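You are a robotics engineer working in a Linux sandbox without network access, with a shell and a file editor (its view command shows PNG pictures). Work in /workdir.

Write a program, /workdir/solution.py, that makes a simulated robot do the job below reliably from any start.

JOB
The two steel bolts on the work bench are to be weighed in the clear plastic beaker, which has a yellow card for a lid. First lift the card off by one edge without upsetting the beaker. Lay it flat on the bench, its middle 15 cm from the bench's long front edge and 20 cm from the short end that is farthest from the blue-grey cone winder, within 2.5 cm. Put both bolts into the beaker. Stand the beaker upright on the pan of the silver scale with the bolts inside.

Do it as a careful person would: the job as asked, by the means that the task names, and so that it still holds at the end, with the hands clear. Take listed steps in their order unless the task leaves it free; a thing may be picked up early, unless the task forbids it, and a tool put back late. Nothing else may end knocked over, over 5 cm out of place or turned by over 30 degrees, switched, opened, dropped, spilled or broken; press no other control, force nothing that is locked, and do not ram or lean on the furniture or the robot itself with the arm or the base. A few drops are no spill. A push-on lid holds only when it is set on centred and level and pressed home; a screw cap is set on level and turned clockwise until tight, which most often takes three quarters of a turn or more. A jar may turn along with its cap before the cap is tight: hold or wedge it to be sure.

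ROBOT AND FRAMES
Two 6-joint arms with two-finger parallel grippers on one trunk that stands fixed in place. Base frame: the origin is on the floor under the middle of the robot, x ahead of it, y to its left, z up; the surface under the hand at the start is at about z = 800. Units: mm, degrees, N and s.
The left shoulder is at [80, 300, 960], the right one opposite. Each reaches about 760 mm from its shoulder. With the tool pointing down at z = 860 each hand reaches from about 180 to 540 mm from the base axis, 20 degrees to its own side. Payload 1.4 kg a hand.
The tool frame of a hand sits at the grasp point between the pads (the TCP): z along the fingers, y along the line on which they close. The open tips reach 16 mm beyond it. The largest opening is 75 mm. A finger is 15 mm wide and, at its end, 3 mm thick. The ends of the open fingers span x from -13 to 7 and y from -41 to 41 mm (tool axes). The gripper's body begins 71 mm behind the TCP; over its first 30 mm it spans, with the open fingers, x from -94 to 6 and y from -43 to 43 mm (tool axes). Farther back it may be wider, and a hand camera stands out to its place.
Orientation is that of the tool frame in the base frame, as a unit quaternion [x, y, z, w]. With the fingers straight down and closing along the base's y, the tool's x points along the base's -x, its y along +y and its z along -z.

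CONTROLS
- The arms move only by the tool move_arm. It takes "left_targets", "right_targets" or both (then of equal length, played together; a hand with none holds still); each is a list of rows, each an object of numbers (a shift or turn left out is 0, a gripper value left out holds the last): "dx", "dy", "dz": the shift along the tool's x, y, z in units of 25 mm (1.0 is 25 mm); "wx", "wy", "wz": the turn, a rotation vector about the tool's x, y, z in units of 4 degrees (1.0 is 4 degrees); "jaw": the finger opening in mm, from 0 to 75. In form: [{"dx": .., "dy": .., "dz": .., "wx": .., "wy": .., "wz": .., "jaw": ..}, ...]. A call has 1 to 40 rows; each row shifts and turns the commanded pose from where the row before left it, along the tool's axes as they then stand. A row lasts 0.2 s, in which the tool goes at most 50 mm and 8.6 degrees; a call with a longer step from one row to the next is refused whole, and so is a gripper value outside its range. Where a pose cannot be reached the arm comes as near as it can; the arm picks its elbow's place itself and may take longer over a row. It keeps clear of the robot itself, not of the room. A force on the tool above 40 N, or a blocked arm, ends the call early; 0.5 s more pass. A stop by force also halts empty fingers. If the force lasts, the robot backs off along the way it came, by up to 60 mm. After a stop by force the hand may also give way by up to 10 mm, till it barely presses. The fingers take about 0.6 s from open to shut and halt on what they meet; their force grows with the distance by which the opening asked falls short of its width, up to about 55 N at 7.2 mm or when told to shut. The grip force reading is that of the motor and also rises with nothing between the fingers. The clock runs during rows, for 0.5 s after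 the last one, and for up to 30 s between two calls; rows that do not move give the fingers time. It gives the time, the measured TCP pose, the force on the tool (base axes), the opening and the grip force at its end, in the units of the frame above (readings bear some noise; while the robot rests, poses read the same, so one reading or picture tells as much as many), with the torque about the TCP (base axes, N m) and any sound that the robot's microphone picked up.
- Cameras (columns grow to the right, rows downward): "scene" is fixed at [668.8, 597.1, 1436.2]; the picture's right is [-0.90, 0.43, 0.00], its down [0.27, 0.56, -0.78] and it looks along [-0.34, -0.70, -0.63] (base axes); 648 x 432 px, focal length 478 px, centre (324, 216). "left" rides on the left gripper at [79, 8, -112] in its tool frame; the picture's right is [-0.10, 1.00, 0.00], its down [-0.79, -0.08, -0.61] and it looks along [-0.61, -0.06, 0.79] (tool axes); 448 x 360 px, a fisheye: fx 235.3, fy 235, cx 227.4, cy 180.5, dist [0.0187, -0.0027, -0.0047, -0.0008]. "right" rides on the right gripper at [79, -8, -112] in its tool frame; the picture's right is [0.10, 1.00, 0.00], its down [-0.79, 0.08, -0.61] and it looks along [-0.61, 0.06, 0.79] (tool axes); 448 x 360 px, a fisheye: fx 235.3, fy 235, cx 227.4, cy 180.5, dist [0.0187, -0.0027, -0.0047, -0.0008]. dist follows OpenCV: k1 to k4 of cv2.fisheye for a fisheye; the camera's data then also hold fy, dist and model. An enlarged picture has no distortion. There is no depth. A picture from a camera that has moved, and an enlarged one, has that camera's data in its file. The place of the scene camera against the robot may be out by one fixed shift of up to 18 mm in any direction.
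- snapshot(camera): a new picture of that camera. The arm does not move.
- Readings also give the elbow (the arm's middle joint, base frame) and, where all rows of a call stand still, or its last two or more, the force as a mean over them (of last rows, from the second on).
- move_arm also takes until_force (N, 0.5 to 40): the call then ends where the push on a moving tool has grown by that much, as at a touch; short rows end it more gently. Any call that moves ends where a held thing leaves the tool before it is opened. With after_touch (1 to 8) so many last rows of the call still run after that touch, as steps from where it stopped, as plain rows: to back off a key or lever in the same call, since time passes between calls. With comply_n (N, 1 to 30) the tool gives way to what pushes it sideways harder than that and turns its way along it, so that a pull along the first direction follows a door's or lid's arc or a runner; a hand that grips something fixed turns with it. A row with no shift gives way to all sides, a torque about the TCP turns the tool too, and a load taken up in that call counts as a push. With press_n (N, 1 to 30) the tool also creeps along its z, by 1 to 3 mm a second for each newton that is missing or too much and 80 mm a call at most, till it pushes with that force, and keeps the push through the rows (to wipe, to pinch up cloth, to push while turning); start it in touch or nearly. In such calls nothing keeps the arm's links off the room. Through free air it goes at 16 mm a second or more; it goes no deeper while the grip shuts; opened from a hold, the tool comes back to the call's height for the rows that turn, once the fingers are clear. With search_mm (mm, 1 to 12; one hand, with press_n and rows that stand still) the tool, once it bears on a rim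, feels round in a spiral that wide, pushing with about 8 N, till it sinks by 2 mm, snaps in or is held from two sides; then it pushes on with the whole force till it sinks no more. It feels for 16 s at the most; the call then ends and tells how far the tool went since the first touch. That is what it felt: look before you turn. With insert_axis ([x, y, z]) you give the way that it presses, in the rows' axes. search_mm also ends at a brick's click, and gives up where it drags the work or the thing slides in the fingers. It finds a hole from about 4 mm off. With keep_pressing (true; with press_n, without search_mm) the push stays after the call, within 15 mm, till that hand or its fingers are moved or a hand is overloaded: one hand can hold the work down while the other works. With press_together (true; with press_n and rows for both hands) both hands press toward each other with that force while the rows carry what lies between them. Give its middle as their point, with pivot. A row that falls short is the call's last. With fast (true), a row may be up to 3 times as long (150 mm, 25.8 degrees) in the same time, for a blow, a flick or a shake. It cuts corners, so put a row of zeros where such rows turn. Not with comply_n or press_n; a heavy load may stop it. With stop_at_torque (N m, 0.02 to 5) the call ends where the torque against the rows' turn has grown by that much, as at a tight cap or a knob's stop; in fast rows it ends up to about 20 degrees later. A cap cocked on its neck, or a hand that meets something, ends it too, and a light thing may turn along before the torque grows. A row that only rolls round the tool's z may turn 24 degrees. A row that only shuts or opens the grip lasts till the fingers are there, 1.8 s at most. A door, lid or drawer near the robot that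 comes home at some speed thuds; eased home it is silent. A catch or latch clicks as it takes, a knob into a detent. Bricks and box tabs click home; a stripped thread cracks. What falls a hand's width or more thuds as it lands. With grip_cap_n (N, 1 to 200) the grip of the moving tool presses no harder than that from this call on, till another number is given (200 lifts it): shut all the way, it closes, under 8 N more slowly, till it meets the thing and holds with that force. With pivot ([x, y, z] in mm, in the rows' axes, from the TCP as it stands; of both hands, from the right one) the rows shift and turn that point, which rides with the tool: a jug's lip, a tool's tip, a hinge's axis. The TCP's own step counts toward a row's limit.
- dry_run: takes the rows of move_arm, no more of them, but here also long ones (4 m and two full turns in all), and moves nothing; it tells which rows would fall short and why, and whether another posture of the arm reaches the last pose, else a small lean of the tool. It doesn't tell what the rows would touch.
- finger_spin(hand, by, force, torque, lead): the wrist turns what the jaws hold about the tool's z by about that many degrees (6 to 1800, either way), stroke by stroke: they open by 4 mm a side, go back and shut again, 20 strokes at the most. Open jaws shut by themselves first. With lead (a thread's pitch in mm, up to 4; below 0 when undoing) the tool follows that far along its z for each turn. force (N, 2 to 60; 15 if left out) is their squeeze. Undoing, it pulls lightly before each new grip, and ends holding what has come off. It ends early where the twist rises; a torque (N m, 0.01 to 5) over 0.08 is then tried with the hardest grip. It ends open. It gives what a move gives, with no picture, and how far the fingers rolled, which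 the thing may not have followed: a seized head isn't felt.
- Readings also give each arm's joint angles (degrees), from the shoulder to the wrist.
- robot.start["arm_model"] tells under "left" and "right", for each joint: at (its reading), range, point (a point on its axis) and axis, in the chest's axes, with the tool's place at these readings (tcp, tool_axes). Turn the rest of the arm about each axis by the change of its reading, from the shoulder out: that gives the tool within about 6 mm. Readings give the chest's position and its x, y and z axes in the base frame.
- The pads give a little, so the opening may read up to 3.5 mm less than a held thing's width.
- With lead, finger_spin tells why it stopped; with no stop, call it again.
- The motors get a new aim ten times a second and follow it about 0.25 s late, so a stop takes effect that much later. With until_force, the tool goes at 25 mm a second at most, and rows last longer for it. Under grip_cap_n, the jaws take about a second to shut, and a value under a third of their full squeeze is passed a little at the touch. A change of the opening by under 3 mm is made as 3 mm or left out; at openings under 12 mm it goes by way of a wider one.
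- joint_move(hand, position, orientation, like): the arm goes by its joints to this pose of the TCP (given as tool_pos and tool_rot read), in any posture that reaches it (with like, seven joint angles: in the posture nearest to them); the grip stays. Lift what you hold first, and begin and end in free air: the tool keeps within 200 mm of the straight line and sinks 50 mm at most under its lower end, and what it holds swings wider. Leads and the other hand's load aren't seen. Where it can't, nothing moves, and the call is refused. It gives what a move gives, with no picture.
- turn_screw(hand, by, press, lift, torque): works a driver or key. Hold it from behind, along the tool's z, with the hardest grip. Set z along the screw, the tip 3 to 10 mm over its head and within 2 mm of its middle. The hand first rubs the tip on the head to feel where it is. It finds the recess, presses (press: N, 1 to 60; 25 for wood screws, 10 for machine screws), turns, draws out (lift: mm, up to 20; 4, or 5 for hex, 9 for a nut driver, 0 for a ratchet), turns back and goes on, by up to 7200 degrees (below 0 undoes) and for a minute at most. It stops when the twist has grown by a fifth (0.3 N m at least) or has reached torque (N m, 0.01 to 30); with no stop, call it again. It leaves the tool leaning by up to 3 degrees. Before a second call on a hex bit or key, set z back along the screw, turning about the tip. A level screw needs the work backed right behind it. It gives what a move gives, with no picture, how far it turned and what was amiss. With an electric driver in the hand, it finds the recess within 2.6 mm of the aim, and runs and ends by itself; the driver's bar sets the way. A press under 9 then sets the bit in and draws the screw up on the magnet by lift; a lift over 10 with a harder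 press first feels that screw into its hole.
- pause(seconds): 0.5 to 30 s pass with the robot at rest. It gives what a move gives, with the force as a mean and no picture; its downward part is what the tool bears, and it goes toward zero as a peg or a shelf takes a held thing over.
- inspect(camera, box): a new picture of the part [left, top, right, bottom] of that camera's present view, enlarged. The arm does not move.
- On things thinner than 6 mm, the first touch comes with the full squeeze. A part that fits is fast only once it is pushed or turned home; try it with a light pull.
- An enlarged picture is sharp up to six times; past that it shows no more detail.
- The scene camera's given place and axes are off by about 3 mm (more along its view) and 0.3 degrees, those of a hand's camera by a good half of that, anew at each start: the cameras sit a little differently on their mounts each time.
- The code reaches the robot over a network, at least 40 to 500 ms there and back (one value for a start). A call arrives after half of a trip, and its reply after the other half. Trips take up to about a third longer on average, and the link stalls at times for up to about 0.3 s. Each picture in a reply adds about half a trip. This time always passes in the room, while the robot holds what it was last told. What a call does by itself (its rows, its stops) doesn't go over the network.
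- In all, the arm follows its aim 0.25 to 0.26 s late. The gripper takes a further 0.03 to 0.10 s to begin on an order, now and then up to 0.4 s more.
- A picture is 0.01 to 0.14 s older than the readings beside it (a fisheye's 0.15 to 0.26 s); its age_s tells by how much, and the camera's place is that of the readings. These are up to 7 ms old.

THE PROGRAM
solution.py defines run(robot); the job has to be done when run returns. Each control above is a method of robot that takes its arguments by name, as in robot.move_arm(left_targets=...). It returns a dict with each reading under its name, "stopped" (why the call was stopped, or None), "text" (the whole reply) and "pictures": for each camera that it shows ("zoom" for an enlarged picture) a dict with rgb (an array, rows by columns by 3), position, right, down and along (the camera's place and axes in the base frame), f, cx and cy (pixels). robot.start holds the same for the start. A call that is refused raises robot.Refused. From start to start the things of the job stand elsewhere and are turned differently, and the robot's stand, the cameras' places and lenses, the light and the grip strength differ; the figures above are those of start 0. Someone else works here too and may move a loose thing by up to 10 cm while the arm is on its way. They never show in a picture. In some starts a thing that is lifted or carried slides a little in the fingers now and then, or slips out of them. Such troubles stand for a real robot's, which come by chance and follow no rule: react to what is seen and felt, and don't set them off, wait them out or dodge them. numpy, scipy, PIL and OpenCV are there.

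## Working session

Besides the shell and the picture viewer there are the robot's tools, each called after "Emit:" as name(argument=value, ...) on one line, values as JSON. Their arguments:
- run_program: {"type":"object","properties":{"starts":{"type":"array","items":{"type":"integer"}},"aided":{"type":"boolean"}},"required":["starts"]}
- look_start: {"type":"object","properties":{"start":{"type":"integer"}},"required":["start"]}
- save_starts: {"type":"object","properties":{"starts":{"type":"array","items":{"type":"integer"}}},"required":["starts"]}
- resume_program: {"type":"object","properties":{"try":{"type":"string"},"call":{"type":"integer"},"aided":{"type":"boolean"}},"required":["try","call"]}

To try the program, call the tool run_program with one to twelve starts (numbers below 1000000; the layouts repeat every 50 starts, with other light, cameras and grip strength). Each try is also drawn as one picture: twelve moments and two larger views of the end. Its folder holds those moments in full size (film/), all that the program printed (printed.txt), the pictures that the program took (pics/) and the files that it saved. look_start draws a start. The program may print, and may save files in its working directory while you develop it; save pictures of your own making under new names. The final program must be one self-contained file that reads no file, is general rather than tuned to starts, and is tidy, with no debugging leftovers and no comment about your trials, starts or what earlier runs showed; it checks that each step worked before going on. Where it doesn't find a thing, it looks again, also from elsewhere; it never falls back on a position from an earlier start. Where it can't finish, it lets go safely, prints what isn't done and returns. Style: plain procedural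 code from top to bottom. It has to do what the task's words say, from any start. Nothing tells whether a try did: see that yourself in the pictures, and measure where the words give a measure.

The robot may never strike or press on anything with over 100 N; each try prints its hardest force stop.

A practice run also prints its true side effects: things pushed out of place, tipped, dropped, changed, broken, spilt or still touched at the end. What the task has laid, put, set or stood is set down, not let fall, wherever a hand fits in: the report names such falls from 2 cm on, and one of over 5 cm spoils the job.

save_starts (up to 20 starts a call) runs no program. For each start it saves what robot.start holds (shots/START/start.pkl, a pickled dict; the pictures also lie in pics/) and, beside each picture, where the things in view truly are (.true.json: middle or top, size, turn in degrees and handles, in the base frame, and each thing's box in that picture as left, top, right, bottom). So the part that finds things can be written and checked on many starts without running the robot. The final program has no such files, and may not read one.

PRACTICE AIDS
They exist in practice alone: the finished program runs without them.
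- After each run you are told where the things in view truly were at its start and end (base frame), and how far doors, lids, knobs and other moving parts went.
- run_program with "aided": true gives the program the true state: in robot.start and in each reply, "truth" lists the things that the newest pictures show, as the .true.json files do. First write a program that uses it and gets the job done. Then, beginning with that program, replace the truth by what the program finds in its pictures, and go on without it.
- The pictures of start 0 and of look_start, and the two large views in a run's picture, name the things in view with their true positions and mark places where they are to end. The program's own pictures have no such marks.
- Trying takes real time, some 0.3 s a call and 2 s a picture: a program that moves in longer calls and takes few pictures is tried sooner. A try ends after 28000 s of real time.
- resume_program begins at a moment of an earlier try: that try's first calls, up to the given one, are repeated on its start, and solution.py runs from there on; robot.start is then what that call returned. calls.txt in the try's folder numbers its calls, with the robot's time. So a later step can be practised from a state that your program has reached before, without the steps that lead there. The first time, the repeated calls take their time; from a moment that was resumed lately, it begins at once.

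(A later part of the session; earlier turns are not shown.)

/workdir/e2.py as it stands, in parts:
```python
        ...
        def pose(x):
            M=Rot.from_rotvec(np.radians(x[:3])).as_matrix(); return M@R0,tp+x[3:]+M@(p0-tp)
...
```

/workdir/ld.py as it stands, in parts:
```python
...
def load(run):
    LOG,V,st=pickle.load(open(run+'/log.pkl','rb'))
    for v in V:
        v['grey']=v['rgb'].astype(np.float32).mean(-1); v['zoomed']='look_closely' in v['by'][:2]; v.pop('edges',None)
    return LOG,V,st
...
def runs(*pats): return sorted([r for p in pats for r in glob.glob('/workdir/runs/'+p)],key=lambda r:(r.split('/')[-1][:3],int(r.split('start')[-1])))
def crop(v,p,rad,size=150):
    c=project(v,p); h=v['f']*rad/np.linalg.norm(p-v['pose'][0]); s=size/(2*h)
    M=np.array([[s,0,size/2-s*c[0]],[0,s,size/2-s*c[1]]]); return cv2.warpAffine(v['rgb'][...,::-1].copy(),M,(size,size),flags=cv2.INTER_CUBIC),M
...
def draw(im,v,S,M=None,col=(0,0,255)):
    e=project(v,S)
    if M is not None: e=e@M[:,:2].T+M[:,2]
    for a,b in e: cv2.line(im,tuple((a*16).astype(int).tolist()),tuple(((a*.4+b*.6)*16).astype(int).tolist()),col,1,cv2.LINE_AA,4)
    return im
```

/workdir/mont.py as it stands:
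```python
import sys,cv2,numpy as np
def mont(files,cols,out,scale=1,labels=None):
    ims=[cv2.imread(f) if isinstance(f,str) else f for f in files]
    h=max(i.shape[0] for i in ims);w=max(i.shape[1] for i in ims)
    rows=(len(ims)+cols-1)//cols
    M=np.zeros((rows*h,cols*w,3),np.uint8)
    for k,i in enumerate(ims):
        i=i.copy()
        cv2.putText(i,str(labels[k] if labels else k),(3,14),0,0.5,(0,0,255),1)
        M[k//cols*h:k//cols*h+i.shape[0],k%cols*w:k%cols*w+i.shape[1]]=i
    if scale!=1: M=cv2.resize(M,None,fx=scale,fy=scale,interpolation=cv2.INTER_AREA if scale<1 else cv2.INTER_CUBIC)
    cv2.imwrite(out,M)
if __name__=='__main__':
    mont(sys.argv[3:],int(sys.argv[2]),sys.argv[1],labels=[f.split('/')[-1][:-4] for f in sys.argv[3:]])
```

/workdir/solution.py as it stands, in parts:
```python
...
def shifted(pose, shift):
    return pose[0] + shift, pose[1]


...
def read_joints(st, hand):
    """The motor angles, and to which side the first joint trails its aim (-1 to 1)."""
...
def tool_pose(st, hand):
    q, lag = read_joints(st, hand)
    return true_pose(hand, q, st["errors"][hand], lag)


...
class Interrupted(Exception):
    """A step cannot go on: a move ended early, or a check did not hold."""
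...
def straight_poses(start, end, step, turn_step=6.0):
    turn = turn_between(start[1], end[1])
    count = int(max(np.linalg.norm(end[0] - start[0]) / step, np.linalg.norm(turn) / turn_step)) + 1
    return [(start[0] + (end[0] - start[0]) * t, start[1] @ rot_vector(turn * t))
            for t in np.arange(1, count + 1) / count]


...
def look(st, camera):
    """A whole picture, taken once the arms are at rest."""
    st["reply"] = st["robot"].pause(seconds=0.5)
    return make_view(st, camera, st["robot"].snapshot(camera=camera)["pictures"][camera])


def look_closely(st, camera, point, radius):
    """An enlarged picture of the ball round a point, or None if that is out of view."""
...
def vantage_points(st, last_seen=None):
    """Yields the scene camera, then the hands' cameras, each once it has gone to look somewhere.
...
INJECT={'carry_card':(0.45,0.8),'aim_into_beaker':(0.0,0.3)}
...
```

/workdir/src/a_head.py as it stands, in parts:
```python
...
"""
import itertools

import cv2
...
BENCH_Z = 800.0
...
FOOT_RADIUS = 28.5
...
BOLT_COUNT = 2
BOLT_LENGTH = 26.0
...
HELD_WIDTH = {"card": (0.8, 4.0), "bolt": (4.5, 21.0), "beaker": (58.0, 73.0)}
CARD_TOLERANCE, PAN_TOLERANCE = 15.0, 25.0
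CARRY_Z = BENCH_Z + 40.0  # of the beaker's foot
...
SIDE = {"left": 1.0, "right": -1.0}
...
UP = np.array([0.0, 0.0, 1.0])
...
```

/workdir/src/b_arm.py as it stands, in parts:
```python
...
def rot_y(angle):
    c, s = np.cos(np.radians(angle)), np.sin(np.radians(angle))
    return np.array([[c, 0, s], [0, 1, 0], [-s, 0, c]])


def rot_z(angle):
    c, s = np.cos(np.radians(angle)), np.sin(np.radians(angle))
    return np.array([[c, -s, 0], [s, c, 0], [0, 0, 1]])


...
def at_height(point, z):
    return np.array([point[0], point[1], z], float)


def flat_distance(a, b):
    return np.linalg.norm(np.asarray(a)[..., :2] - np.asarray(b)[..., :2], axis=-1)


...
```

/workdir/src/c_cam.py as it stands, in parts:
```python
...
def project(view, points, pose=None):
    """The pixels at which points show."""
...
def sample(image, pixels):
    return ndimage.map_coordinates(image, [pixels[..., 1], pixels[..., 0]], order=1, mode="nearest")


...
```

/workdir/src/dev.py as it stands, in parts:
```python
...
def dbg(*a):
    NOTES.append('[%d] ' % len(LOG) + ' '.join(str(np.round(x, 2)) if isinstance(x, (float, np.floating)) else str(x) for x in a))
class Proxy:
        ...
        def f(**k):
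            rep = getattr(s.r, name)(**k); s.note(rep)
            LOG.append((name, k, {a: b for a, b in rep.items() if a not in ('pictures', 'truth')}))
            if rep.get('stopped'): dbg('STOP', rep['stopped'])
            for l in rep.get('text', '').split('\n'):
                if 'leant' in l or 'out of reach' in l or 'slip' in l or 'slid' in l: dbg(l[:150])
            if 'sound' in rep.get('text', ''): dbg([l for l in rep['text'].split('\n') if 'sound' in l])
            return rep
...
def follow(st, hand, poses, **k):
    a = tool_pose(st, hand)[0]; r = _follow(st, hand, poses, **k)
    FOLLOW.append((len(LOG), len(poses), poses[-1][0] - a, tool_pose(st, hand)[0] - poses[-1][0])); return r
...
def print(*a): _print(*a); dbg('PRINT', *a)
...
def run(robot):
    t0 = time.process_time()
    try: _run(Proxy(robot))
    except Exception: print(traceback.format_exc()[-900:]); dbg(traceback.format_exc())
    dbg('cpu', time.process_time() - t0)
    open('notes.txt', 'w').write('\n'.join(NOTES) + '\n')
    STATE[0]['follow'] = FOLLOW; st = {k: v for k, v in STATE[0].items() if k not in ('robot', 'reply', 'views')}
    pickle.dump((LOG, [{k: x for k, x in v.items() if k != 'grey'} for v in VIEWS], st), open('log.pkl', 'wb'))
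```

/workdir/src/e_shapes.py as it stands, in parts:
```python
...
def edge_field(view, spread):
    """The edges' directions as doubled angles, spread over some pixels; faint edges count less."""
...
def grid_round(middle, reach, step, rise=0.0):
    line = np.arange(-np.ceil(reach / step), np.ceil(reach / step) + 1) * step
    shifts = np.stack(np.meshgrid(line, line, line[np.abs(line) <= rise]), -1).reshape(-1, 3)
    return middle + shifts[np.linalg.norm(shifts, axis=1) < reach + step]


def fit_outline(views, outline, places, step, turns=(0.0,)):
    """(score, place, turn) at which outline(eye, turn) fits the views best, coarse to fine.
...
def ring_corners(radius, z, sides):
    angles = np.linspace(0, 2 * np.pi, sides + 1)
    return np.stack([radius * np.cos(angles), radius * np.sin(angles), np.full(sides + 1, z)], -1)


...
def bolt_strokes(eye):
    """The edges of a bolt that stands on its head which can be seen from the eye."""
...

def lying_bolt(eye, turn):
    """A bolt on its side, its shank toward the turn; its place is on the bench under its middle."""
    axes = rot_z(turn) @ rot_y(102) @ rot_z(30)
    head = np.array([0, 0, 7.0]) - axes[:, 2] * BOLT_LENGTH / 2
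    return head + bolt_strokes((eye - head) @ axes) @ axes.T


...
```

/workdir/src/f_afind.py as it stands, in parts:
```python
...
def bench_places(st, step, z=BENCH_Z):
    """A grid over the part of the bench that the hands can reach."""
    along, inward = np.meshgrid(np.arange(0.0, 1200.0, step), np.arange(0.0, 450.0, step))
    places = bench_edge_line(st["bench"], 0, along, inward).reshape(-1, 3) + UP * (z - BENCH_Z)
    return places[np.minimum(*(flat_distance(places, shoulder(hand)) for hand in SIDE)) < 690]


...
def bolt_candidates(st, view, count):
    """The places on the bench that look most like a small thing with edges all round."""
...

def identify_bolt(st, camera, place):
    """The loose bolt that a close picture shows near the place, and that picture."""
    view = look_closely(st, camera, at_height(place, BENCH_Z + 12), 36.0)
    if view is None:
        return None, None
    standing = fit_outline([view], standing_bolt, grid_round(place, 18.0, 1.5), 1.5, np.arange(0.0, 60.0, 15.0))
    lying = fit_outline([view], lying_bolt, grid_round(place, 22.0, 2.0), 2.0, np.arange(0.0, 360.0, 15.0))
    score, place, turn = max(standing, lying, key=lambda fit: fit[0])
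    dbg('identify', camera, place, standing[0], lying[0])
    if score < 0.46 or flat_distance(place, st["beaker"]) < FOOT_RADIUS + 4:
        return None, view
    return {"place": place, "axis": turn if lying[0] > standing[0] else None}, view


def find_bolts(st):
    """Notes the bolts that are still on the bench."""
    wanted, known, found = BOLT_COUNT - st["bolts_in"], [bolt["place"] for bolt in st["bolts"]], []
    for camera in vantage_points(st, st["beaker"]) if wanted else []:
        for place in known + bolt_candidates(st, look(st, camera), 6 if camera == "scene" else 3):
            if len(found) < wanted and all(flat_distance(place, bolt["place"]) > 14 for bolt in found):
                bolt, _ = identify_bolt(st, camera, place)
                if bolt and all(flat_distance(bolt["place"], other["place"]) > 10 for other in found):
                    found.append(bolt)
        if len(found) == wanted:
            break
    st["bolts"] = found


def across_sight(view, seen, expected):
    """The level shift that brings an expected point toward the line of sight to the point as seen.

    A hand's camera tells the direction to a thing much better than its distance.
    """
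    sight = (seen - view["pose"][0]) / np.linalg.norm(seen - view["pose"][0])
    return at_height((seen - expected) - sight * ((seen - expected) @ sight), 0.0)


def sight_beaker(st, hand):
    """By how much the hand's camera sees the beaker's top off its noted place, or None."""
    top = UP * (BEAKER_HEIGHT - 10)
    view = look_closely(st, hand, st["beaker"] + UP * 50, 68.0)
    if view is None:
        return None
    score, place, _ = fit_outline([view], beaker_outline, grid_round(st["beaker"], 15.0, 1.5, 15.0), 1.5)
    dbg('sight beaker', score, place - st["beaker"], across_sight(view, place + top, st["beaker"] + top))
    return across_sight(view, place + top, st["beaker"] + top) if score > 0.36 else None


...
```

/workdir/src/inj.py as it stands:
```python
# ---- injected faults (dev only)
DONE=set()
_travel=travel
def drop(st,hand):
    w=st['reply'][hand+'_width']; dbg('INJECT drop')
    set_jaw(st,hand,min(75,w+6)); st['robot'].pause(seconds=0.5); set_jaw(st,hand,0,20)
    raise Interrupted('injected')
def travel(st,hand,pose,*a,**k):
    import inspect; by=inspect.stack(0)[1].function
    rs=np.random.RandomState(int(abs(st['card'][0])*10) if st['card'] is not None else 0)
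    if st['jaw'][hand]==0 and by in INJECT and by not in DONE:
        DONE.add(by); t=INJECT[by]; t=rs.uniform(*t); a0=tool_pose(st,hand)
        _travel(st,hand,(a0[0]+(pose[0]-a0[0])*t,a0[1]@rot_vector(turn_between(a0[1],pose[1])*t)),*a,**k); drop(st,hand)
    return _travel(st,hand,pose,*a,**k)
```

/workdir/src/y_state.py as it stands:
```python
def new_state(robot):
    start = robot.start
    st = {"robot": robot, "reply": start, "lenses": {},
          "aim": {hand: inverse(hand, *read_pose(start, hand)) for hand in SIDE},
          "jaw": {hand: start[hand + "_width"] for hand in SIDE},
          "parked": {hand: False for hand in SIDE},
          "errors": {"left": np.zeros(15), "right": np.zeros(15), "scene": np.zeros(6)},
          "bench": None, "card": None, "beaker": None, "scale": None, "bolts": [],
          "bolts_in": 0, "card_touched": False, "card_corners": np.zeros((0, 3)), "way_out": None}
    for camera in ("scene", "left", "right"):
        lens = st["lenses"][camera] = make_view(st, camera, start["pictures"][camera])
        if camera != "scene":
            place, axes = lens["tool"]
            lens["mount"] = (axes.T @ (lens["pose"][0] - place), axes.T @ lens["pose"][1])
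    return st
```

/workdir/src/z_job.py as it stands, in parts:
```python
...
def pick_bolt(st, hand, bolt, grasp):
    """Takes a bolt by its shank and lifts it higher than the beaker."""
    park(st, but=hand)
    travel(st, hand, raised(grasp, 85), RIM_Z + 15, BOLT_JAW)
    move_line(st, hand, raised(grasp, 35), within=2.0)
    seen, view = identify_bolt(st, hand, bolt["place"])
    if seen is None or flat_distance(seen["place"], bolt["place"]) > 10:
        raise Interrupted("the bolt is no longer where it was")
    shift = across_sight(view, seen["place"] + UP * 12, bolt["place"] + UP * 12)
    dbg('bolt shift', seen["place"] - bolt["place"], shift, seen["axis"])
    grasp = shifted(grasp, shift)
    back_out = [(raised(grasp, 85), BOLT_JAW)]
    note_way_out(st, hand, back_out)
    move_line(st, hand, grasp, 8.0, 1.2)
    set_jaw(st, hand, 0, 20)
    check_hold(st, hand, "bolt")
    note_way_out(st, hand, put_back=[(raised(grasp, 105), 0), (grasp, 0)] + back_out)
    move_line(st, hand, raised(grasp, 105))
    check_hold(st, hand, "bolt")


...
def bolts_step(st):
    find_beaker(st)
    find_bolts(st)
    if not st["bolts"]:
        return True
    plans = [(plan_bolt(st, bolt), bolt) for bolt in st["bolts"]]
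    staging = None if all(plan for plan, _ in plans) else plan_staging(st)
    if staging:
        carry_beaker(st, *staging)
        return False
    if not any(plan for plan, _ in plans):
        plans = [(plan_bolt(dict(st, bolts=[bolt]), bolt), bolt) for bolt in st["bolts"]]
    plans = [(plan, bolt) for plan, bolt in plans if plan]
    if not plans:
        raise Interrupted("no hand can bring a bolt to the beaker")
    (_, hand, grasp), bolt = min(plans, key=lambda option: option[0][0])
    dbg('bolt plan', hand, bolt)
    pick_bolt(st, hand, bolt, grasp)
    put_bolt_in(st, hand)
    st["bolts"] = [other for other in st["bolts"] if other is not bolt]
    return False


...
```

Emit:
run_program(starts=[15,16,23,24], aided=true)

```text
start 15: the program ran to its end; ended at 480 s after 315 calls; force stops 0; side effects: none; picture: runs/018_start15/film.png
truly, at the start (base frame, mm): batch record card middle [472.0, -56.0, 886.0], turned 164.0 degrees; work bench top top [520.0, 300.0, 800.0], turned -90.0 degrees; steel bolt middle [368.0, -144.0, 813.0], turned 6.0 degrees; measuring beaker middle [472.0, -56.0, 843.0], turned 164.0 degrees; steel bolt middle [347.0, -87.0, 813.0], turned 83.0 degrees; bench scale pan top [508.0, 150.0, 818.0], turned -90.0 degrees; bench scale middle [490.0, 150.0, 809.0], turned -90.0 degrees; bench scale tare button middle [404.0, 95.0, 819.0], slid to -0.0 (shut 0.0, open 2.0); thickness gauge needle middle [676.0, 347.0, 935.0], turned to 298.8 degrees (shut -5.0, open 305.0); quilt swatch middle [660.0, 160.0, 808.0]; gauge plunger middle [710.0, 350.0, 983.0], slid to 49.8 (shut 0.0, open 50.0); nearly empty cone middle [660.0, 540.0, 884.0], turned 50.0 degrees; quilt swatch middle [420.0, 700.0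, 811.0]
truly, at the end (base frame, mm): batch record card middle [443.0, -252.0, 801.0], turned -156.0 degrees; work bench top top [520.0, 300.0, 800.0], turned -90.0 degrees; steel bolt middle [515.0, 161.0, 835.0], turned 18.0 degrees; measuring beaker middle [506.0, 154.0, 861.0], turned -176.0 degrees; steel bolt middle [491.0, 147.0, 835.0], turned 88.0 degrees; bench scale pan top [508.0, 150.0, 818.0], turned -90.0 degrees; bench scale tare button middle [404.0, 95.0, 819.0], slid to -0.0 (shut 0.0, open 2.0); bench scale middle [490.0, 150.0, 809.0], turned -90.0 degrees; quilt swatch middle [420.0, 700.0, 811.0]; gauge plunger middle [710.0, 350.0, 983.0], slid to 49.8 (shut 0.0, open 50.0)
truly, parts that move: bench scale tare button slides from 0 (shut) to 2 (open) mm: -0 at the start, -0 to -0 on the way, -0 at the end; thickness gauge needle turns from -5 (shut) to 305 (open) degrees: 298.8 at the start, 298.8 to 298.8 on the way, 298.8 at the end; gauge plunger slides from 0 (shut) to 50 (open) mm: 49.8 at the start, 49.8 to 49.8 on the way, 49.8 at the end; print button slides from 0 (shut) to 5 (open) mm: -0 at the start, -0 to -0 on the way, -0 at the end
Looking again: injected
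Looking again: injected

start 16: the program ran to its end; ended at 528 s after 503 calls; force stops 0; side effects: none; picture: runs/018_start16/film.png
truly, at the start (base frame, mm): batch record card middle [463.0, -67.0, 886.0], turned -6.0 degrees; work bench top top [570.0, 300.0, 800.0], turned -90.0 degrees; steel bolt middle [398.0, -116.0, 813.0], turned -79.0 degrees; measuring beaker middle [463.0, -67.0, 843.0], turned -6.0 degrees; steel bolt middle [508.0, -157.0, 813.0], turned -134.0 degrees; bench scale pan top [558.0, 150.0, 818.0], turned -90.0 degrees; bench scale middle [540.0, 150.0, 809.0], turned -90.0 degrees; bench scale tare button middle [454.0, 95.0, 819.0], slid to -0.0 (shut 0.0, open 2.0); thickness gauge needle middle [726.0, 347.0, 935.0], turned to 298.8 degrees (shut -5.0, open 305.0); quilt swatch middle [710.0, 160.0, 808.0]; gauge plunger middle [760.0, 350.0, 983.0], slid to 49.8 (shut 0.0, open 50.0); nearly empty cone middle [710.0, 540.0, 884.0], turned 50.0 degrees; quilt swatch middle [470.0, 700.0, 811.0]
truly, at the end (base frame, mm): batch record card middle [493.0, -258.0, 801.0], turned 66.0 degrees; work bench top top [570.0, 300.0, 800.0], turned -90.0 degrees; steel bolt middle [555.0, 144.0, 835.0], turned -56.0 degrees; measuring beaker middle [557.0, 148.0, 861.0], turned 17.0 degrees; steel bolt middle [443.0, -164.0, 807.0], turned -41.0 degrees; bench scale pan top [558.0, 150.0, 818.0], turned -90.0 degrees; bench scale tare button middle [454.0, 95.0, 819.0], slid to -0.0 (shut 0.0, open 2.0); bench scale middle [540.0, 150.0, 809.0], turned -90.0 degrees; quilt swatch middle [470.0, 700.0, 811.0]
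truly, parts that move: bench scale tare button slides from 0 (shut) to 2 (open) mm: -0 at the start, -0 to -0 on the way, -0 at the end; thickness gauge needle turns from -5 (shut) to 305 (open) degrees: 298.8 at the start, 298.8 to 298.8 on the way, 298.8 at the end; gauge plunger slides from 0 (shut) to 50 (open) mm: 49.8 at the start, 49.8 to 49.8 on the way, 49.8 at the end; print button slides from 0 (shut) to 5 (open) mm: -0 at the start, -0 to -0 on the way, -0 at the end; printer lid turns from 0 (shut) to 105 (open) degrees: -0 at the start, -0 to -0 on the way, -0 at the end
Looking again: injected
Looking again: injected
Looking again: the bolt is no longer where it was
Looking again: the bolt is no longer where it was
Looking again: the bolt is no longer where it was
Looking again: the bolt is no longer where it was
Looking again: the bolt is no longer where it was
Looking again: the bolt is no longer where it was
Looking again: the bolt is no longer where it was
Looking again: the bolt is no longer where it was
Looking again: the bolt is no longer where it was
Looking again: the bolt is no longer where it was
Not done: both bolts in the beaker

start 23: the program ran to its end; ended at 961 s after 759 calls; force stops 0; side effects: bolt on the floor; picture: runs/018_start23/film.png
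truly, at the start (base frame, mm): batch record card middle [662.0, -8.0, 886.0], turned -174.0 degrees; work bench top top [570.0, 400.0, 800.0], turned -90.0 degrees; steel bolt middle [418.0, -21.0, 813.0], turned 175.0 degrees; measuring beaker middle [662.0, -8.0, 843.0], turned -174.0 degrees; steel bolt middle [377.0, 190.0, 813.0], turned 126.0 degrees; bench scale pan top [558.0, 250.0, 818.0], turned -90.0 degrees; bench scale tare button middle [454.0, 195.0, 819.0], slid to -0.0 (shut 0.0, open 2.0); bench scale middle [540.0, 250.0, 809.0], turned -90.0 degrees; quilt swatch middle [710.0, 260.0, 808.0]; thickness gauge needle middle [726.0, 447.0, 935.0], turned to 298.8 degrees (shut -5.0, open 305.0); gauge plunger middle [760.0, 450.0, 983.0], slid to 49.8 (shut 0.0, open 50.0)
truly, at the end (base frame, mm): batch record card middle [490.0, -152.0, 801.0], turned -177.0 degrees; work bench top top [570.0, 400.0, 800.0], turned -90.0 degrees; steel bolt middle [557.0, 248.0, 835.0], turned -18.0 degrees; measuring beaker middle [556.0, 255.0, 861.0], turned -123.0 degrees; bench scale pan top [558.0, 250.0, 818.0], turned -90.0 degrees; bench scale tare button middle [454.0, 195.0, 819.0], slid to -0.0 (shut 0.0, open 2.0); bench scale middle [540.0, 250.0, 809.0], turned -90.0 degrees
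truly, parts that move: bench scale tare button slides from 0 (shut) to 2 (open) mm: -0 at the start, -0 to -0 on the way, -0 at the end; thickness gauge needle turns from -5 (shut) to 305 (open) degrees: 298.8 at the start, 298.8 to 298.8 on the way, 298.8 at the end; gauge plunger slides from 0 (shut) to 50 (open) mm: 49.8 at the start, 49.8 to 49.8 on the way, 49.8 at the end; printer lid turns from 0 (shut) to 105 (open) degrees: -0 at the start, -0 to -0 on the way, -0 at the end; print button slides from 0 (shut) to 5 (open) mm: -0 at the start, -0 to -0 on the way, -0 at the end
Looking again: injected
Looking again: injected
Looking again: no hand can bring a bolt to the beaker
Looking again: no hand can bring a bolt to the beaker
Looking again: no hand can bring a bolt to the beaker
Looking again: no hand can bring a bolt to the beaker
Looking again: no hand can bring a bolt to the beaker
Looking again: no hand can bring a bolt to the beaker
Looking again: no hand can bring a bolt to the beaker
Looking again: no hand can bring a bolt to the beaker
Looking again: no hand can bring a bolt to the beaker
Not done: both bolts in the beaker

start 24: the program ran to its end; ended at 448 s after 352 calls; force stops 0; side effects: none; picture: runs/018_start24/film.png
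truly, at the start (base frame, mm): batch record card middle [588.0, -45.0, 886.0], turned 64.0 degrees; work bench top top [520.0, 350.0, 800.0], turned -90.0 degrees; steel bolt middle [367.0, 44.0, 813.0], turned -154.0 degrees; measuring beaker middle [588.0, -45.0, 843.0], turned 64.0 degrees; steel bolt middle [351.0, 152.0, 813.0], turned 6.0 degrees; bench scale pan top [508.0, 200.0, 818.0], turned -90.0 degrees; bench scale middle [490.0, 200.0, 809.0], turned -90.0 degrees; bench scale tare button middle [404.0, 145.0, 819.0], slid to -0.0 (shut 0.0, open 2.0); quilt swatch middle [660.0, 210.0, 808.0]; thickness gauge needle middle [676.0, 397.0, 935.0], turned to 298.8 degrees (shut -5.0, open 305.0); gauge plunger middle [710.0, 400.0, 983.0], slid to 49.8 (shut 0.0, open 50.0); nearly empty cone middle [660.0, 590.0, 884.0], turned 50.0 degrees
truly, at the end (base frame, mm): batch record card middle [444.0, -203.0, 801.0], turned 43.0 degrees; work bench top top [520.0, 350.0, 800.0], turned -90.0 degrees; steel bolt middle [370.0, 70.0, 807.0], turned -157.0 degrees; measuring beaker middle [506.0, 200.0, 861.0], turned 101.0 degrees; steel bolt middle [495.0, 208.0, 829.0], turned 102.0 degrees; bench scale pan top [508.0, 200.0, 818.0], turned -90.0 degrees; bench scale tare button middle [404.0, 145.0, 819.0], slid to -0.0 (shut 0.0, open 2.0); bench scale middle [490.0, 200.0, 809.0], turned -90.0 degrees; quilt swatch middle [660.0, 210.0, 808.0]; gauge plunger middle [710.0, 400.0, 983.0], slid to 49.8 (shut 0.0, open 50.0)
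truly, parts that move: bench scale tare button slides from 0 (shut) to 2 (open) mm: -0 at the start, -0 to -0 on the way, -0 at the end; thickness gauge needle turns from -5 (shut) to 305 (open) degrees: 298.8 at the start, 298.8 to 298.8 on the way, 298.8 at the end; gauge plunger slides from 0 (shut) to 50 (open) mm: 49.8 at the start, 49.8 to 49.8 on the way, 49.8 at the end; print button slides from 0 (shut) to 5 (open) mm: -0 at the start, -0 to -0 on the way, -0 at the end; printer lid turns from 0 (shut) to 105 (open) degrees: -0 at the start, -0 to -0 on the way, -0 at the end
Looking again: injected
Looking again: injected
Looking again: the bolt is no longer where it was
Looking again: the bolt is no longer where it was
Looking again: the bolt is no longer where it was
Looking again: the bolt is no longer where it was
Looking again: the bolt is no longer where it was
Looking again: the bolt is no longer where it was
Looking again: the bolt is no longer where it was
Looking again: the bolt is no longer where it was
Looking again: the bolt is no longer where it was
Not done: both bolts in the beaker
```

```bash
cd /workdir; for s in 15 16 23 24; do echo == $s; grep -v "hold\|find beaker\|find scale\|calib\|find card\|in place" runs/018_start$s/notes.txt | cut -c1-110 | awk '/INJECT/{n++} n>=1' | grep -v "identify.* 0\.[0-3][0-9]* 0\.[0-3]" | head -19; done; python3 - <<'E'
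from ld import *
ims=[];L=[]
for run in runs('018*'):
    LOG,V,st=load(run); seen=set()
    for v in V:
        if 'identify_bolt' not in v['by'][:3]: continue
        for t in v['truth']['steel bolt']:
            c=np.array(t['centre'])
            if c[2]<810 and flat_distance(project(v,c),np.array(v['grey'].shape[::-1])/2)<90 and (v['camera'],v['by'][2]) not in seen:
                seen.add((v['camera'],v['by'][2])); p=at_height(c,800)
                s,q,a=fit_outline([v],lying_bolt,grid_round(p,22,2.),2.,np.arange(0,360,15.))
                im,M=crop(v,c,32,200); ims+=[im.copy(),draw(im,v,q+lying_bolt(v['pose'][0]-q,a),M)]; L+=[run[-2:]+v['camera'],'%.2f %d'%(s,a)]
mont(ims,6,'v/a.png',labels=L)
E
```

```text
== 15
[77] INJECT drop
[80] PRINT Looking again: injected
[94] card off goal [ 30.3 196.3  85.3]
[117] identify right [348.8 -87.4 800. ] 0.71 0.34
[128] identify left [ 369.8 -144.2  800. ] 0.72 0.43
[156] card off goal [ 2.3 -5.   0. ]
[162] identify scene [349.  -86.5 800. ] 0.68 0.29
[164] identify scene [ 370.1 -143.8  800. ] 0.74 0.27
[164] bolt plan right {'place': array([349. , -86.5, 800. ]), 'axis': None}
[169] identify right [347.1 -87.2 800. ] 0.67 0.28
[169] bolt shift [-1.9 -0.8  0. ] [-1.2 -0.2  0. ] None
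[175] INJECT drop
[178] PRINT Looking again: injected
[188] identify scene [ 370.1 -143.8  800. ] 0.74 0.26
[190] identify scene [384.8 -43.3 800. ] 0.38 0.47
[190] bolt plan right {'place': array([ 370.1, -143.8,  800. ]), 'axis': None}
[197] identify right [ 367.5 -145.3  800. ] 0.58 0.29
[197] bolt shift [-2.6 -1.5  0. ] [-1.5 -0.8  0. ] None
[215] sight beaker 0.65 [-2.6 -0.4  0.2] [-1.7  0.3  0. ]
== 16
[72] INJECT drop
[75] PRINT Looking again: injected
[90] card off goal [-21.6 184.4  85.3]
[94] identify scene [ 509.7 -158.3  800. ] 0.74 0.37
[96] identify scene [ 399.4 -116.8  800. ] 0.67 0.35
[123] card off goal [ 2.6 -6.8  0. ]
[129] identify scene [ 509.9 -158.3  800. ] 0.74 0.39
[131] identify scene [ 399.4 -116.8  800. ] 0.68 0.37
[131] bolt plan right {'place': array([ 509.9, -158.3,  800. ]), 'axis': None}
[135] identify right [ 507.1 -157.1  800. ] 0.7 0.31
[135] bolt shift [-2.8  1.1  0. ] [-2.2  1.6  0. ] None
[139] INJECT drop
[142] PRINT Looking again: injected
[152] identify scene [ 399.4 -116.8  800. ] 0.69 0.37
[154] identify scene [720.5 434.5 800. ] 0.28 0.4
[156] identify scene [738.8 493.  800. ] 0.32 0.42
[158] identify scene [ 447.1 -167.1  800. ] 0.29 0.43
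[162] identify scene [709.7 450.8 800. ] 0.24 0.41
[164] identify scene [669.5 105.3 800. ] 0.21 0.41
== 23
[57] INJECT drop
[60] PRINT Looking again: injected
[74] card off goal [174.  147.3  85.3]
[78] identify scene [418.1 -21.5 800. ] 0.76 0.31
[80] identify scene [375.5 192.4 800. ] 0.69 0.39
[112] card off goal [-1. -1.  0.]
[118] identify scene [418.1 -21.5 800. ] 0.72 0.31
[120] identify scene [375.5 192.4 800. ] 0.69 0.4
[125] sight beaker 0.54 [5.2 4.7 0.4] [-0.8  1.4  0. ]
[140] beaker slide -2.0 0.24 0.1
[152] identify scene [418.2 -21.9 800. ] 0.72 0.3
[154] identify scene [375.3 192.4 800. ] 0.69 0.37
[154] bolt plan left {'place': array([375.3, 192.4, 800. ]), 'axis': None}
[159] identify left [376.3 192.3 800. ] 0.53 0.33
[159] bolt shift [ 0.9 -0.2  0. ] [ 0.5 -0.   0. ] None
[163] INJECT drop
[166] PRINT Looking again: injected
[174] identify scene [418.1 -21.5 800. ] 0.77 0.31
[186] identify scene [418.2 -21.6 800. ] 0.74 0.34
== 24
[55] INJECT drop
[58] PRINT Looking again: injected
[76] card off goal [145.5 159.5  85.3]
[80] identify scene [355.8 152.5 800. ] 0.75 0.36
[82] identify scene [372.1  44.1 800. ] 0.71 0.32
[110] card off goal [ 1.1 -3.4  0. ]
[116] identify scene [355.8 152.5 800. ] 0.75 0.37
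[118] identify scene [371.9  44.1 800. ] 0.71 0.33
[129] sight beaker 0.6 [-4.1  1.7 -0.2] [-1.8  2.9  0. ]
[137] beaker slide 1.0 0.31 0.19
[157] identify scene [355.8 152.5 800. ] 0.73 0.37
[159] identify scene [372.1  44.1 800. ] 0.74 0.36
[159] bolt plan left {'place': array([372.1,  44.1, 800. ]), 'axis': None}
[165] identify left [369.6  43.4 800. ] 0.6 0.33
[165] bolt shift [-2.4 -0.8  0. ] [-2.  -1.2  0. ] None
[169] INJECT drop
[172] PRINT Looking again: injected
[180] identify scene [355.8 152.5 800. ] 0.73 0.36
[182] identify scene [369.3  66.9 800. ] 0.18 0.51
```

View /workdir/v/a.png

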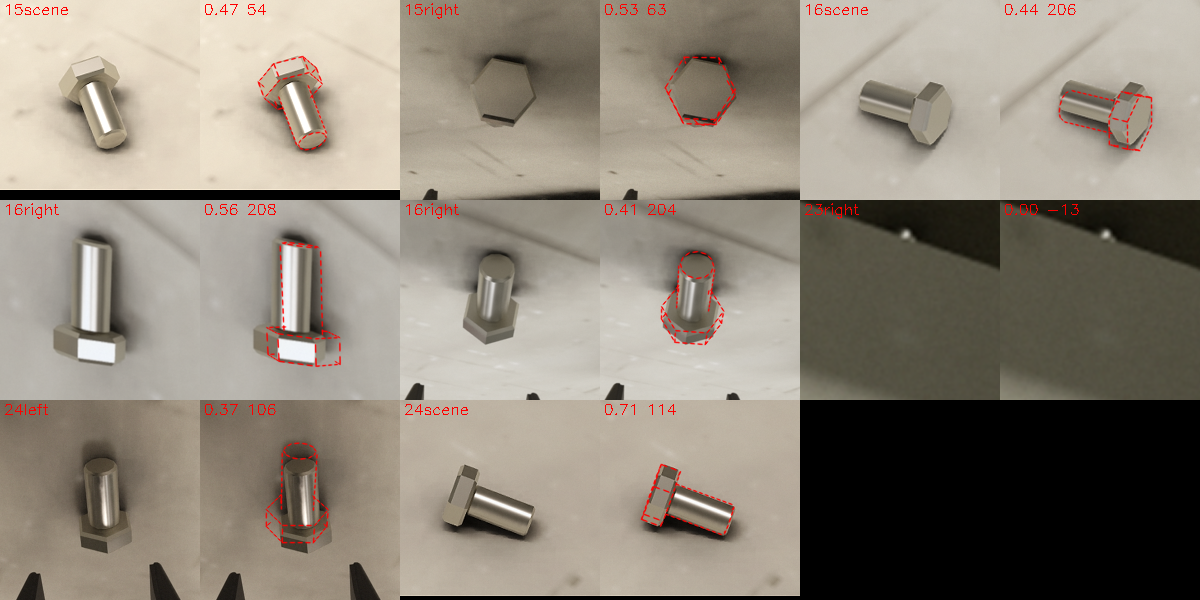

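```bash
cd /workdir; cat > i5.py <<'E'
from ld import *
for run in runs('018*'):
    LOG,V,st=load(run); seen=set()
    for v in V:
        if 'identify_bolt' not in v['by'][:3]: continue
        for t in v['truth']['steel bolt']:
            c=np.array(t['centre'])
            if 800<c[2]<810 and flat_distance(project(v,c),np.array(v['grey'].shape[::-1])/2)<90 and (v['camera'],v['by'][2]) not in seen:
                seen.add((v['camera'],v['by'][2])); p=at_height(c,800); R=[]
                s0,q0,a0=fit_outline([v],lying_bolt,grid_round(p,12,2.),2.,np.arange(0,360,15.))
                for pitch in (90,96,102,108):
                  for roll in (0,10,20,30,40,50):
                    def ly(eye,turn):
                        axes = rot_z(turn) @ rot_y(pitch) @ rot_z(roll)
                        head = np.array([0, 0, 7.0]) - axes[:, 2] * BOLT_LENGTH / 2
                        return head + bolt_strokes((eye - head) @ axes) @ axes.T
                    s,q,a=fit_outline([v],ly,grid_round(q0,6,1.),1.,a0+np.arange(-16,17,8.)); R.append((round(s,2),pitch,roll,(q-p).round().tolist()[:2],round(a)))
                print(run[-2:],v['camera'],v['grey'].shape,t['centre'],t['tilt'],t['yaw'],'%.2f'%s0,sorted(R)[::-1][:3])
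E
python3 i5.py 2>&1 | sed 's/np.float..//g'
```

```text
15 scene (432, 648) [382.0, -45.0, 807.0] 102 -150.0 0.47 [((0.55), 108, 40, [2.0, 1.0], 56), ((0.55), 96, 40, [3.0, 2.0], 52), ((0.52), 102, 40, [3.0, 2.0], 54)]
15 right (448, 448) [382.0, -45.0, 807.0] 102 -150.0 0.53 [((0.59), 108, 40, [-3.0, -2.0], 68), ((0.58), 102, 40, [-0.0, 2.0], 64), ((0.57), 108, 30, [-2.0, -3.0], 58)]
16 scene (432, 648) [443.0, -164.0, 807.0] 102 -41.0 0.44 [((0.61), 96, 0, [2.0, -2.0], 206), ((0.59), 96, 50, [2.0, -1.0], 204), ((0.58), 102, 0, [3.0, -2.0], 208)]
16 right (448, 448) [443.0, -164.0, 807.0] 102 -41.0 0.56 [((0.71), 102, 50, [2.0, -2.0], 202), ((0.67), 108, 50, [2.0, -2.0], 206), ((0.67), 90, 50, [0.0, -2.0], 200)]
16 right (448, 448) [443.0, -164.0, 807.0] 102 -41.0 0.41 [((0.58), 90, 50, [2.0, -2.0], 204), ((0.57), 102, 50, [-2.0, -3.0], 204), ((0.57), 96, 50, [-2.0, -4.0], 204)]
24 left (448, 448) [370.0, 70.0, 807.0] 102 -157.0 0.37 [((0.67), 102, 0, [1.0, -0.0], 113), ((0.63), 96, 0, [1.0, -0.0], 115), ((0.6), 108, 0, [1.0, -0.0], 113)]
24 scene (432, 648) [370.0, 70.0, 807.0] 102 -157.0 0.71 [((0.76), 102, 0, [4.0, -1.0], 114), ((0.71), 102, 30, [4.0, -1.0], 114), ((0.68), 102, 20, [4.0, -1.0], 112)]
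```

```bash
cd /workdir; python3 - <<'E'
p='src/e_shapes.py'; s=open(p).read()
s=s.replace('def lying_bolt(eye, turn):','def lying_bolt(roll, eye, turn):').replace('rot_y(102) @ rot_z(30)','rot_y(102) @ rot_z(roll)')
open(p,'w').write(s)
p='src/a_head.py'; s=open(p).read()
s=s.replace('import itertools\n','import functools\nimport itertools\n')
open(p,'w').write(s)
E
cat > i6.py <<'E'
from ld import *
out=[]
for run in runs('018*','014_start16'):
    LOG,V,st=load(run); seen=[]; whole={}
    N={int(l[1:l.index(']')]):l for l in open(run+'/notes.txt') if ' identify ' in l}
    for v in V:
        if not v['zoomed']: whole[v['camera']]=v
        if 'identify_bolt' not in v['by'][:3] or v['call'] not in N: continue
        p=np.array(N[v['call']].split('[')[2].split(']')[0].split(),float)
        if any(c==v['camera'] and flat_distance(p,q)<8 for c,q in seen): continue
        seen.append((v['camera'],p)); t0=time.time()
        S=fit_outline([v],standing_bolt,grid_round(p,6,1.5),1.5,np.arange(0,60,15.))
        L=max((fit_outline([v],functools.partial(lying_bolt,r),grid_round(p,14,2.),2.,np.arange(0,360,15.)) for r in (0,15,30,45)),key=lambda f:f[0])
        s,q,_=max(S,L,key=lambda f:f[0])
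        kind='?'
        if v['truth']:
            k=[t for t in v['truth']['steel bolt'] if flat_distance(t['centre'],q)<10]
            kind='false' if not k else 'stand' if k[0]['tilt']<30 else 'lying'
        ringp=q+np.vstack([ring_corners(r,0,24) for r in (22,26,30)]); px=project(v,ringp)
        E=np.linalg.norm(edge_field(v,0.3),axis=-1); E=cv2.GaussianBlur(E,(0,0),2*v['f']/np.linalg.norm(q-v['pose'][0]))
        g=sample(v['grey'],px); inner=sample(v['grey'],project(v,grid_round(q+UP*6,4,1.,4)))
        out.append((kind,round(s,2),round(S[0],2),run[-2:],v['camera'],q[:2].round(),'clutter %.2f'%np.median(sample(E,px)),'bright %.2f'%(np.median(g)/np.percentile(whole[v['camera']]['grey'],90)),'even %.2f'%(np.median(abs(g-np.median(g)))/np.median(g)),'inner %.2f'%(np.mean(abs(inner/np.median(g)-1))),'%.1fs'%(time.time()-t0)))
import pickle; pickle.dump(out,open('i6.pkl','wb'))
for k in ('lying','stand','false'):
    o=sorted([x for x in out if x[0]==k],key=lambda x:-x[1]); print(k,len(o))
    for x in (o[:16] if k!='stand' else o[-5:]): print(*x)
E
python3 i6.py
```

```text
lying 8
lying 0.76 0.2 24 scene [374.  69.] clutter 0.26 bright 0.80 even 0.02 inner 0.37 0.4s
lying 0.66 0.42 16 right [ 445. -165.] clutter 0.24 bright 0.82 even 0.02 inner 0.32 0.4s
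lying 0.66 0.36 24 left [371.  70.] clutter 0.21 bright 0.62 even 0.08 inner 0.35 0.4s
lying 0.64 0.37 24 left [372.  71.] clutter 0.20 bright 0.63 even 0.08 inner 0.36 0.4s
lying 0.58 0.18 16 scene [ 446. -166.] clutter 0.25 bright 0.85 even 0.02 inner 0.36 0.4s
lying 0.53 0.2 15 right [382. -44.] clutter 0.27 bright 0.58 even 0.18 inner 0.07 0.5s
lying 0.52 0.4 16 right [ 439. -166.] clutter 0.39 bright 0.74 even 0.15 inner 0.25 0.4s
lying 0.47 0.36 15 scene [385. -43.] clutter 0.23 bright 0.85 even 0.02 inner 0.28 0.5s
stand 19
stand 0.59 0.59 15 right [ 368. -145.] clutter 0.24 bright 0.65 even 0.07 inner 0.32 0.5s
stand 0.59 0.59 23 left [396.  62.] clutter 0.39 bright 0.74 even 0.08 inner 0.42 0.4s
stand 0.56 0.56 23 left [377. 192.] clutter 0.19 bright 0.70 even 0.05 inner 0.35 0.4s
stand 0.37 0.37 15 scene [ 369. -145.] clutter 0.32 bright 0.71 even 0.02 inner 0.01 0.5s
stand 0.3 0.3 15 scene [349. -86.] clutter 0.27 bright 0.71 even 0.01 inner 0.02 0.5s
false 59
false 0.55 0.34 23 right [ 454. -363.] clutter 0.54 bright 0.36 even 0.49 inner 0.19 0.4s
false 0.53 0.3 23 right [428. 274.] clutter 0.57 bright 0.62 even 0.27 inner 0.72 0.4s
false 0.49 0.29 23 left [433. 306.] clutter 0.36 bright 0.62 even 0.38 inner 0.65 0.4s
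false 0.47 0.33 23 left [431. 307.] clutter 0.32 bright 0.69 even 0.27 inner 0.66 0.4s
false 0.47 0.28 23 left [432. 305.] clutter 0.31 bright 0.67 even 0.28 inner 0.68 0.4s
false 0.46 0.31 23 left [419. 308.] clutter 0.38 bright 0.90 even 0.12 inner 0.19 0.4s
false 0.45 0.19 16 scene [720. 436.] clutter 0.42 bright 0.69 even 0.19 inner 0.14 0.4s
false 0.45 0.21 16 scene [709. 457.] clutter 0.53 bright 0.66 even 0.29 inner 0.25 0.5s
false 0.44 0.12 23 scene [700. 382.] clutter 0.26 bright 0.84 even 0.05 inner 0.22 0.4s
false 0.43 0.23 16 scene [670. 106.] clutter 0.48 bright 0.68 even 0.27 inner 0.38 0.4s
false 0.43 0.43 23 right [326. 238.] clutter 0.47 bright 0.26 even 0.37 inner 0.44 0.4s
false 0.42 0.33 16 scene [739. 492.] clutter 0.30 bright 0.29 even 0.38 inner 0.24 0.5s
false 0.42 0.2 23 right [433. 292.] clutter 0.44 bright 0.66 even 0.22 inner 0.65 0.4s
false 0.4 0.15 23 right [ 428. -132.] clutter 0.31 bright 0.79 even 0.06 inner 0.08 0.4s
false 0.39 0.12 16 scene [705. 500.] clutter 0.34 bright 0.48 even 0.43 inner 1.11 0.4s
false 0.39 0.29 23 right [ 333. -234.] clutter 0.34 bright 0.48 even 0.41 inner 0.28 0.4s
```

```bash
cd /workdir; python3 - <<'E'
p='src/f_afind.py'; s=open(p).read()
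a=s.index('def identify_bolt'); b=s.index('def across_sight')
s=s[:a]+'''def identify_bolt(st, camera, place):
    """What looks most like a loose bolt in a close picture of the place, or None.

    A bolt has a place, an axis if it lies, the fit of its outline, and a score, which is that
    fit less the unevenness of the ground round it.
    """
    view = look_closely(st, camera, at_height(place, BENCH_Z + 12), 36.0)
    if view is None:
        return None
    fits = [fit_outline([view], standing_bolt, grid_round(place, 18.0, 1.5), 1.5, np.arange(0.0, 60.0, 15.0))]
    for roll in range(0, 60, 10) if fits[0][0] < 0.6 else []:
        fits.append(fit_outline([view], functools.partial(lying_bolt, roll), grid_round(place, 22.0, 2.0), 2.0,
                                np.arange(0.0, 360.0, 15.0)))
    fit, place, turn = best = max(fits, key=lambda result: result[0])
    ground = sample(view["grey"], project(view, place + np.vstack([ring_corners(r, 0.0, 24) for r in (22, 28)])))
    unevenness = np.median(np.abs(ground / np.median(ground) - 1))
    dbg('identify', camera, place, fits[0][0], fit, unevenness)
    if fit < 0.42 or flat_distance(place, st["beaker"]) < FOOT_RADIUS + 4:
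        return None
    return {"place": place, "axis": None if best is fits[0] else turn, "score": fit - unevenness, "view": view}


def doubted(st, bolt):
    """Whether a hand has gone for a bolt at this place before and seen none."""
    return any(flat_distance(place, bolt["place"]) < 5 for place in st["doubted"])


def find_bolts(st):
    """Notes the bolts that are still on the bench."""
    wanted, known, found = BOLT_COUNT - st["bolts_in"], [bolt["place"] for bolt in st["bolts"]], []
    for camera in vantage_points(st, st["beaker"]) if wanted else []:
        for place in known + bolt_candidates(st, look(st, camera), 6 if camera == "scene" else 3):
            if sum(bolt["score"] > SURE_BOLT for bolt in found) == wanted:
                break
            if all(flat_distance(place, other["place"]) > 14 for other in found):
                bolt = identify_bolt(st, camera, place)
                if (bolt and bolt["score"] > (SURE_BOLT if doubted(st, bolt) else 0.43)
                        and all(flat_distance(bolt["place"], other["place"]) > 10 for other in found)):
                    found.append(bolt)
        if len(found) >= wanted:
            break
    st["bolts"] = sorted(found, key=lambda bolt: -bolt["score"])[:wanted]


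'''+s[b:]
s=s.replace('''def sight_beaker''','''def sight_bolt(st, hand, bolt):
    """By how much the hand's camera sees a bolt off its noted place; None if it is not there."""
    seen = identify_bolt(st, hand, bolt["place"])
    if seen and flat_distance(seen["place"], bolt["place"]) < 10:
        dbg('bolt shift', seen["place"] - bolt["place"], seen["axis"])
        return across_sight(seen["view"], seen["place"] + UP * 10, bolt["place"] + UP * 10)
    if doubted(st, bolt):
        return np.zeros(3)
    st["doubted"].append(bolt["place"])
    return None


def sight_beaker''')
s=s.replace("for hand in SIDE)) < 690]","for hand in SIDE)) < 680]")
open(p,'w').write(s)
p='src/z_job.py'; s=open(p).read()
a=s.index('    seen, view = identify_bolt'); b=s.index('    grasp = shifted(grasp, shift)')
s=s[:a]+'''    shift = sight_bolt(st, hand, bolt)
    if shift is None:
        raise Interrupted("the bolt is no longer where it was")
'''+s[b:]
s=s.replace("dbg('bolt plan', hand, bolt)","dbg('bolt plan', hand, bolt['place'], bolt['axis'])")
open(p,'w').write(s)
p='src/y_state.py'; s=open(p).read()
s=s.replace('"bolts_in": 0,','"bolts_in": 0, "doubted": [],')
open(p,'w').write(s)
p='src/a_head.py'; s=open(p).read()
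s=s.replace("CARD_TOLERANCE,","SURE_BOLT = 0.54  # the score from which no better candidate is looked for\nCARD_TOLERANCE,")
open(p,'w').write(s)
p='src/dev.py'; s=open(p).read()
s=s.replace("('robot', 'reply', 'views')","('robot', 'reply', 'views', 'bolts')")
open(p,'w').write(s)
p='src/inj.py'; s=open(p).read()
s=s.replace("min(75,w+6)","min(75,w+(45 if w<3 else 6))")
s+='''
_move_line=move_line
def move_line(st,hand,pose,step=15.0,within=np.inf):
    if 'beaker' in INJECT and step==9.0 and pose[0][1]>100 and 'beaker' not in DONE:
        DONE.add('beaker'); t=np.random.RandomState(int(abs(st['card'][0])*10)).uniform(*INJECT['beaker']); a0=tool_pose(st,hand)
        P=straight_poses(a0,pose,step); n=int(len(P)*t)+1; dbg('INJECT beaker',t)
        q,lag=read_joints(st,hand); import types
        rb=st['robot']
        class R:
            Refused=rb.Refused
            def move_arm(s,**k):
                rows=k[hand+'_targets']; rows[n]['jaw']=73.0; rows[n+2]['jaw']=0.0; r=rb.move_arm(**k); return r
        st['robot']=R()
        try: follow(st,hand,P[:n+4])
        finally: st['robot']=rb
        raise Interrupted('injected')
    return _move_line(st,hand,pose,step,within)
'''
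open(p,'w').write(s)
E
sh mk.sh z_job.py; (echo "INJECT={'carry_card':(0.1,0.8),'aim_into_beaker':(0.2,0.5),'beaker':(0.05,0.7)}"; cat src/inj.py) >> solution.py; python3 -c "import solution"
```

```text
(no output)
```

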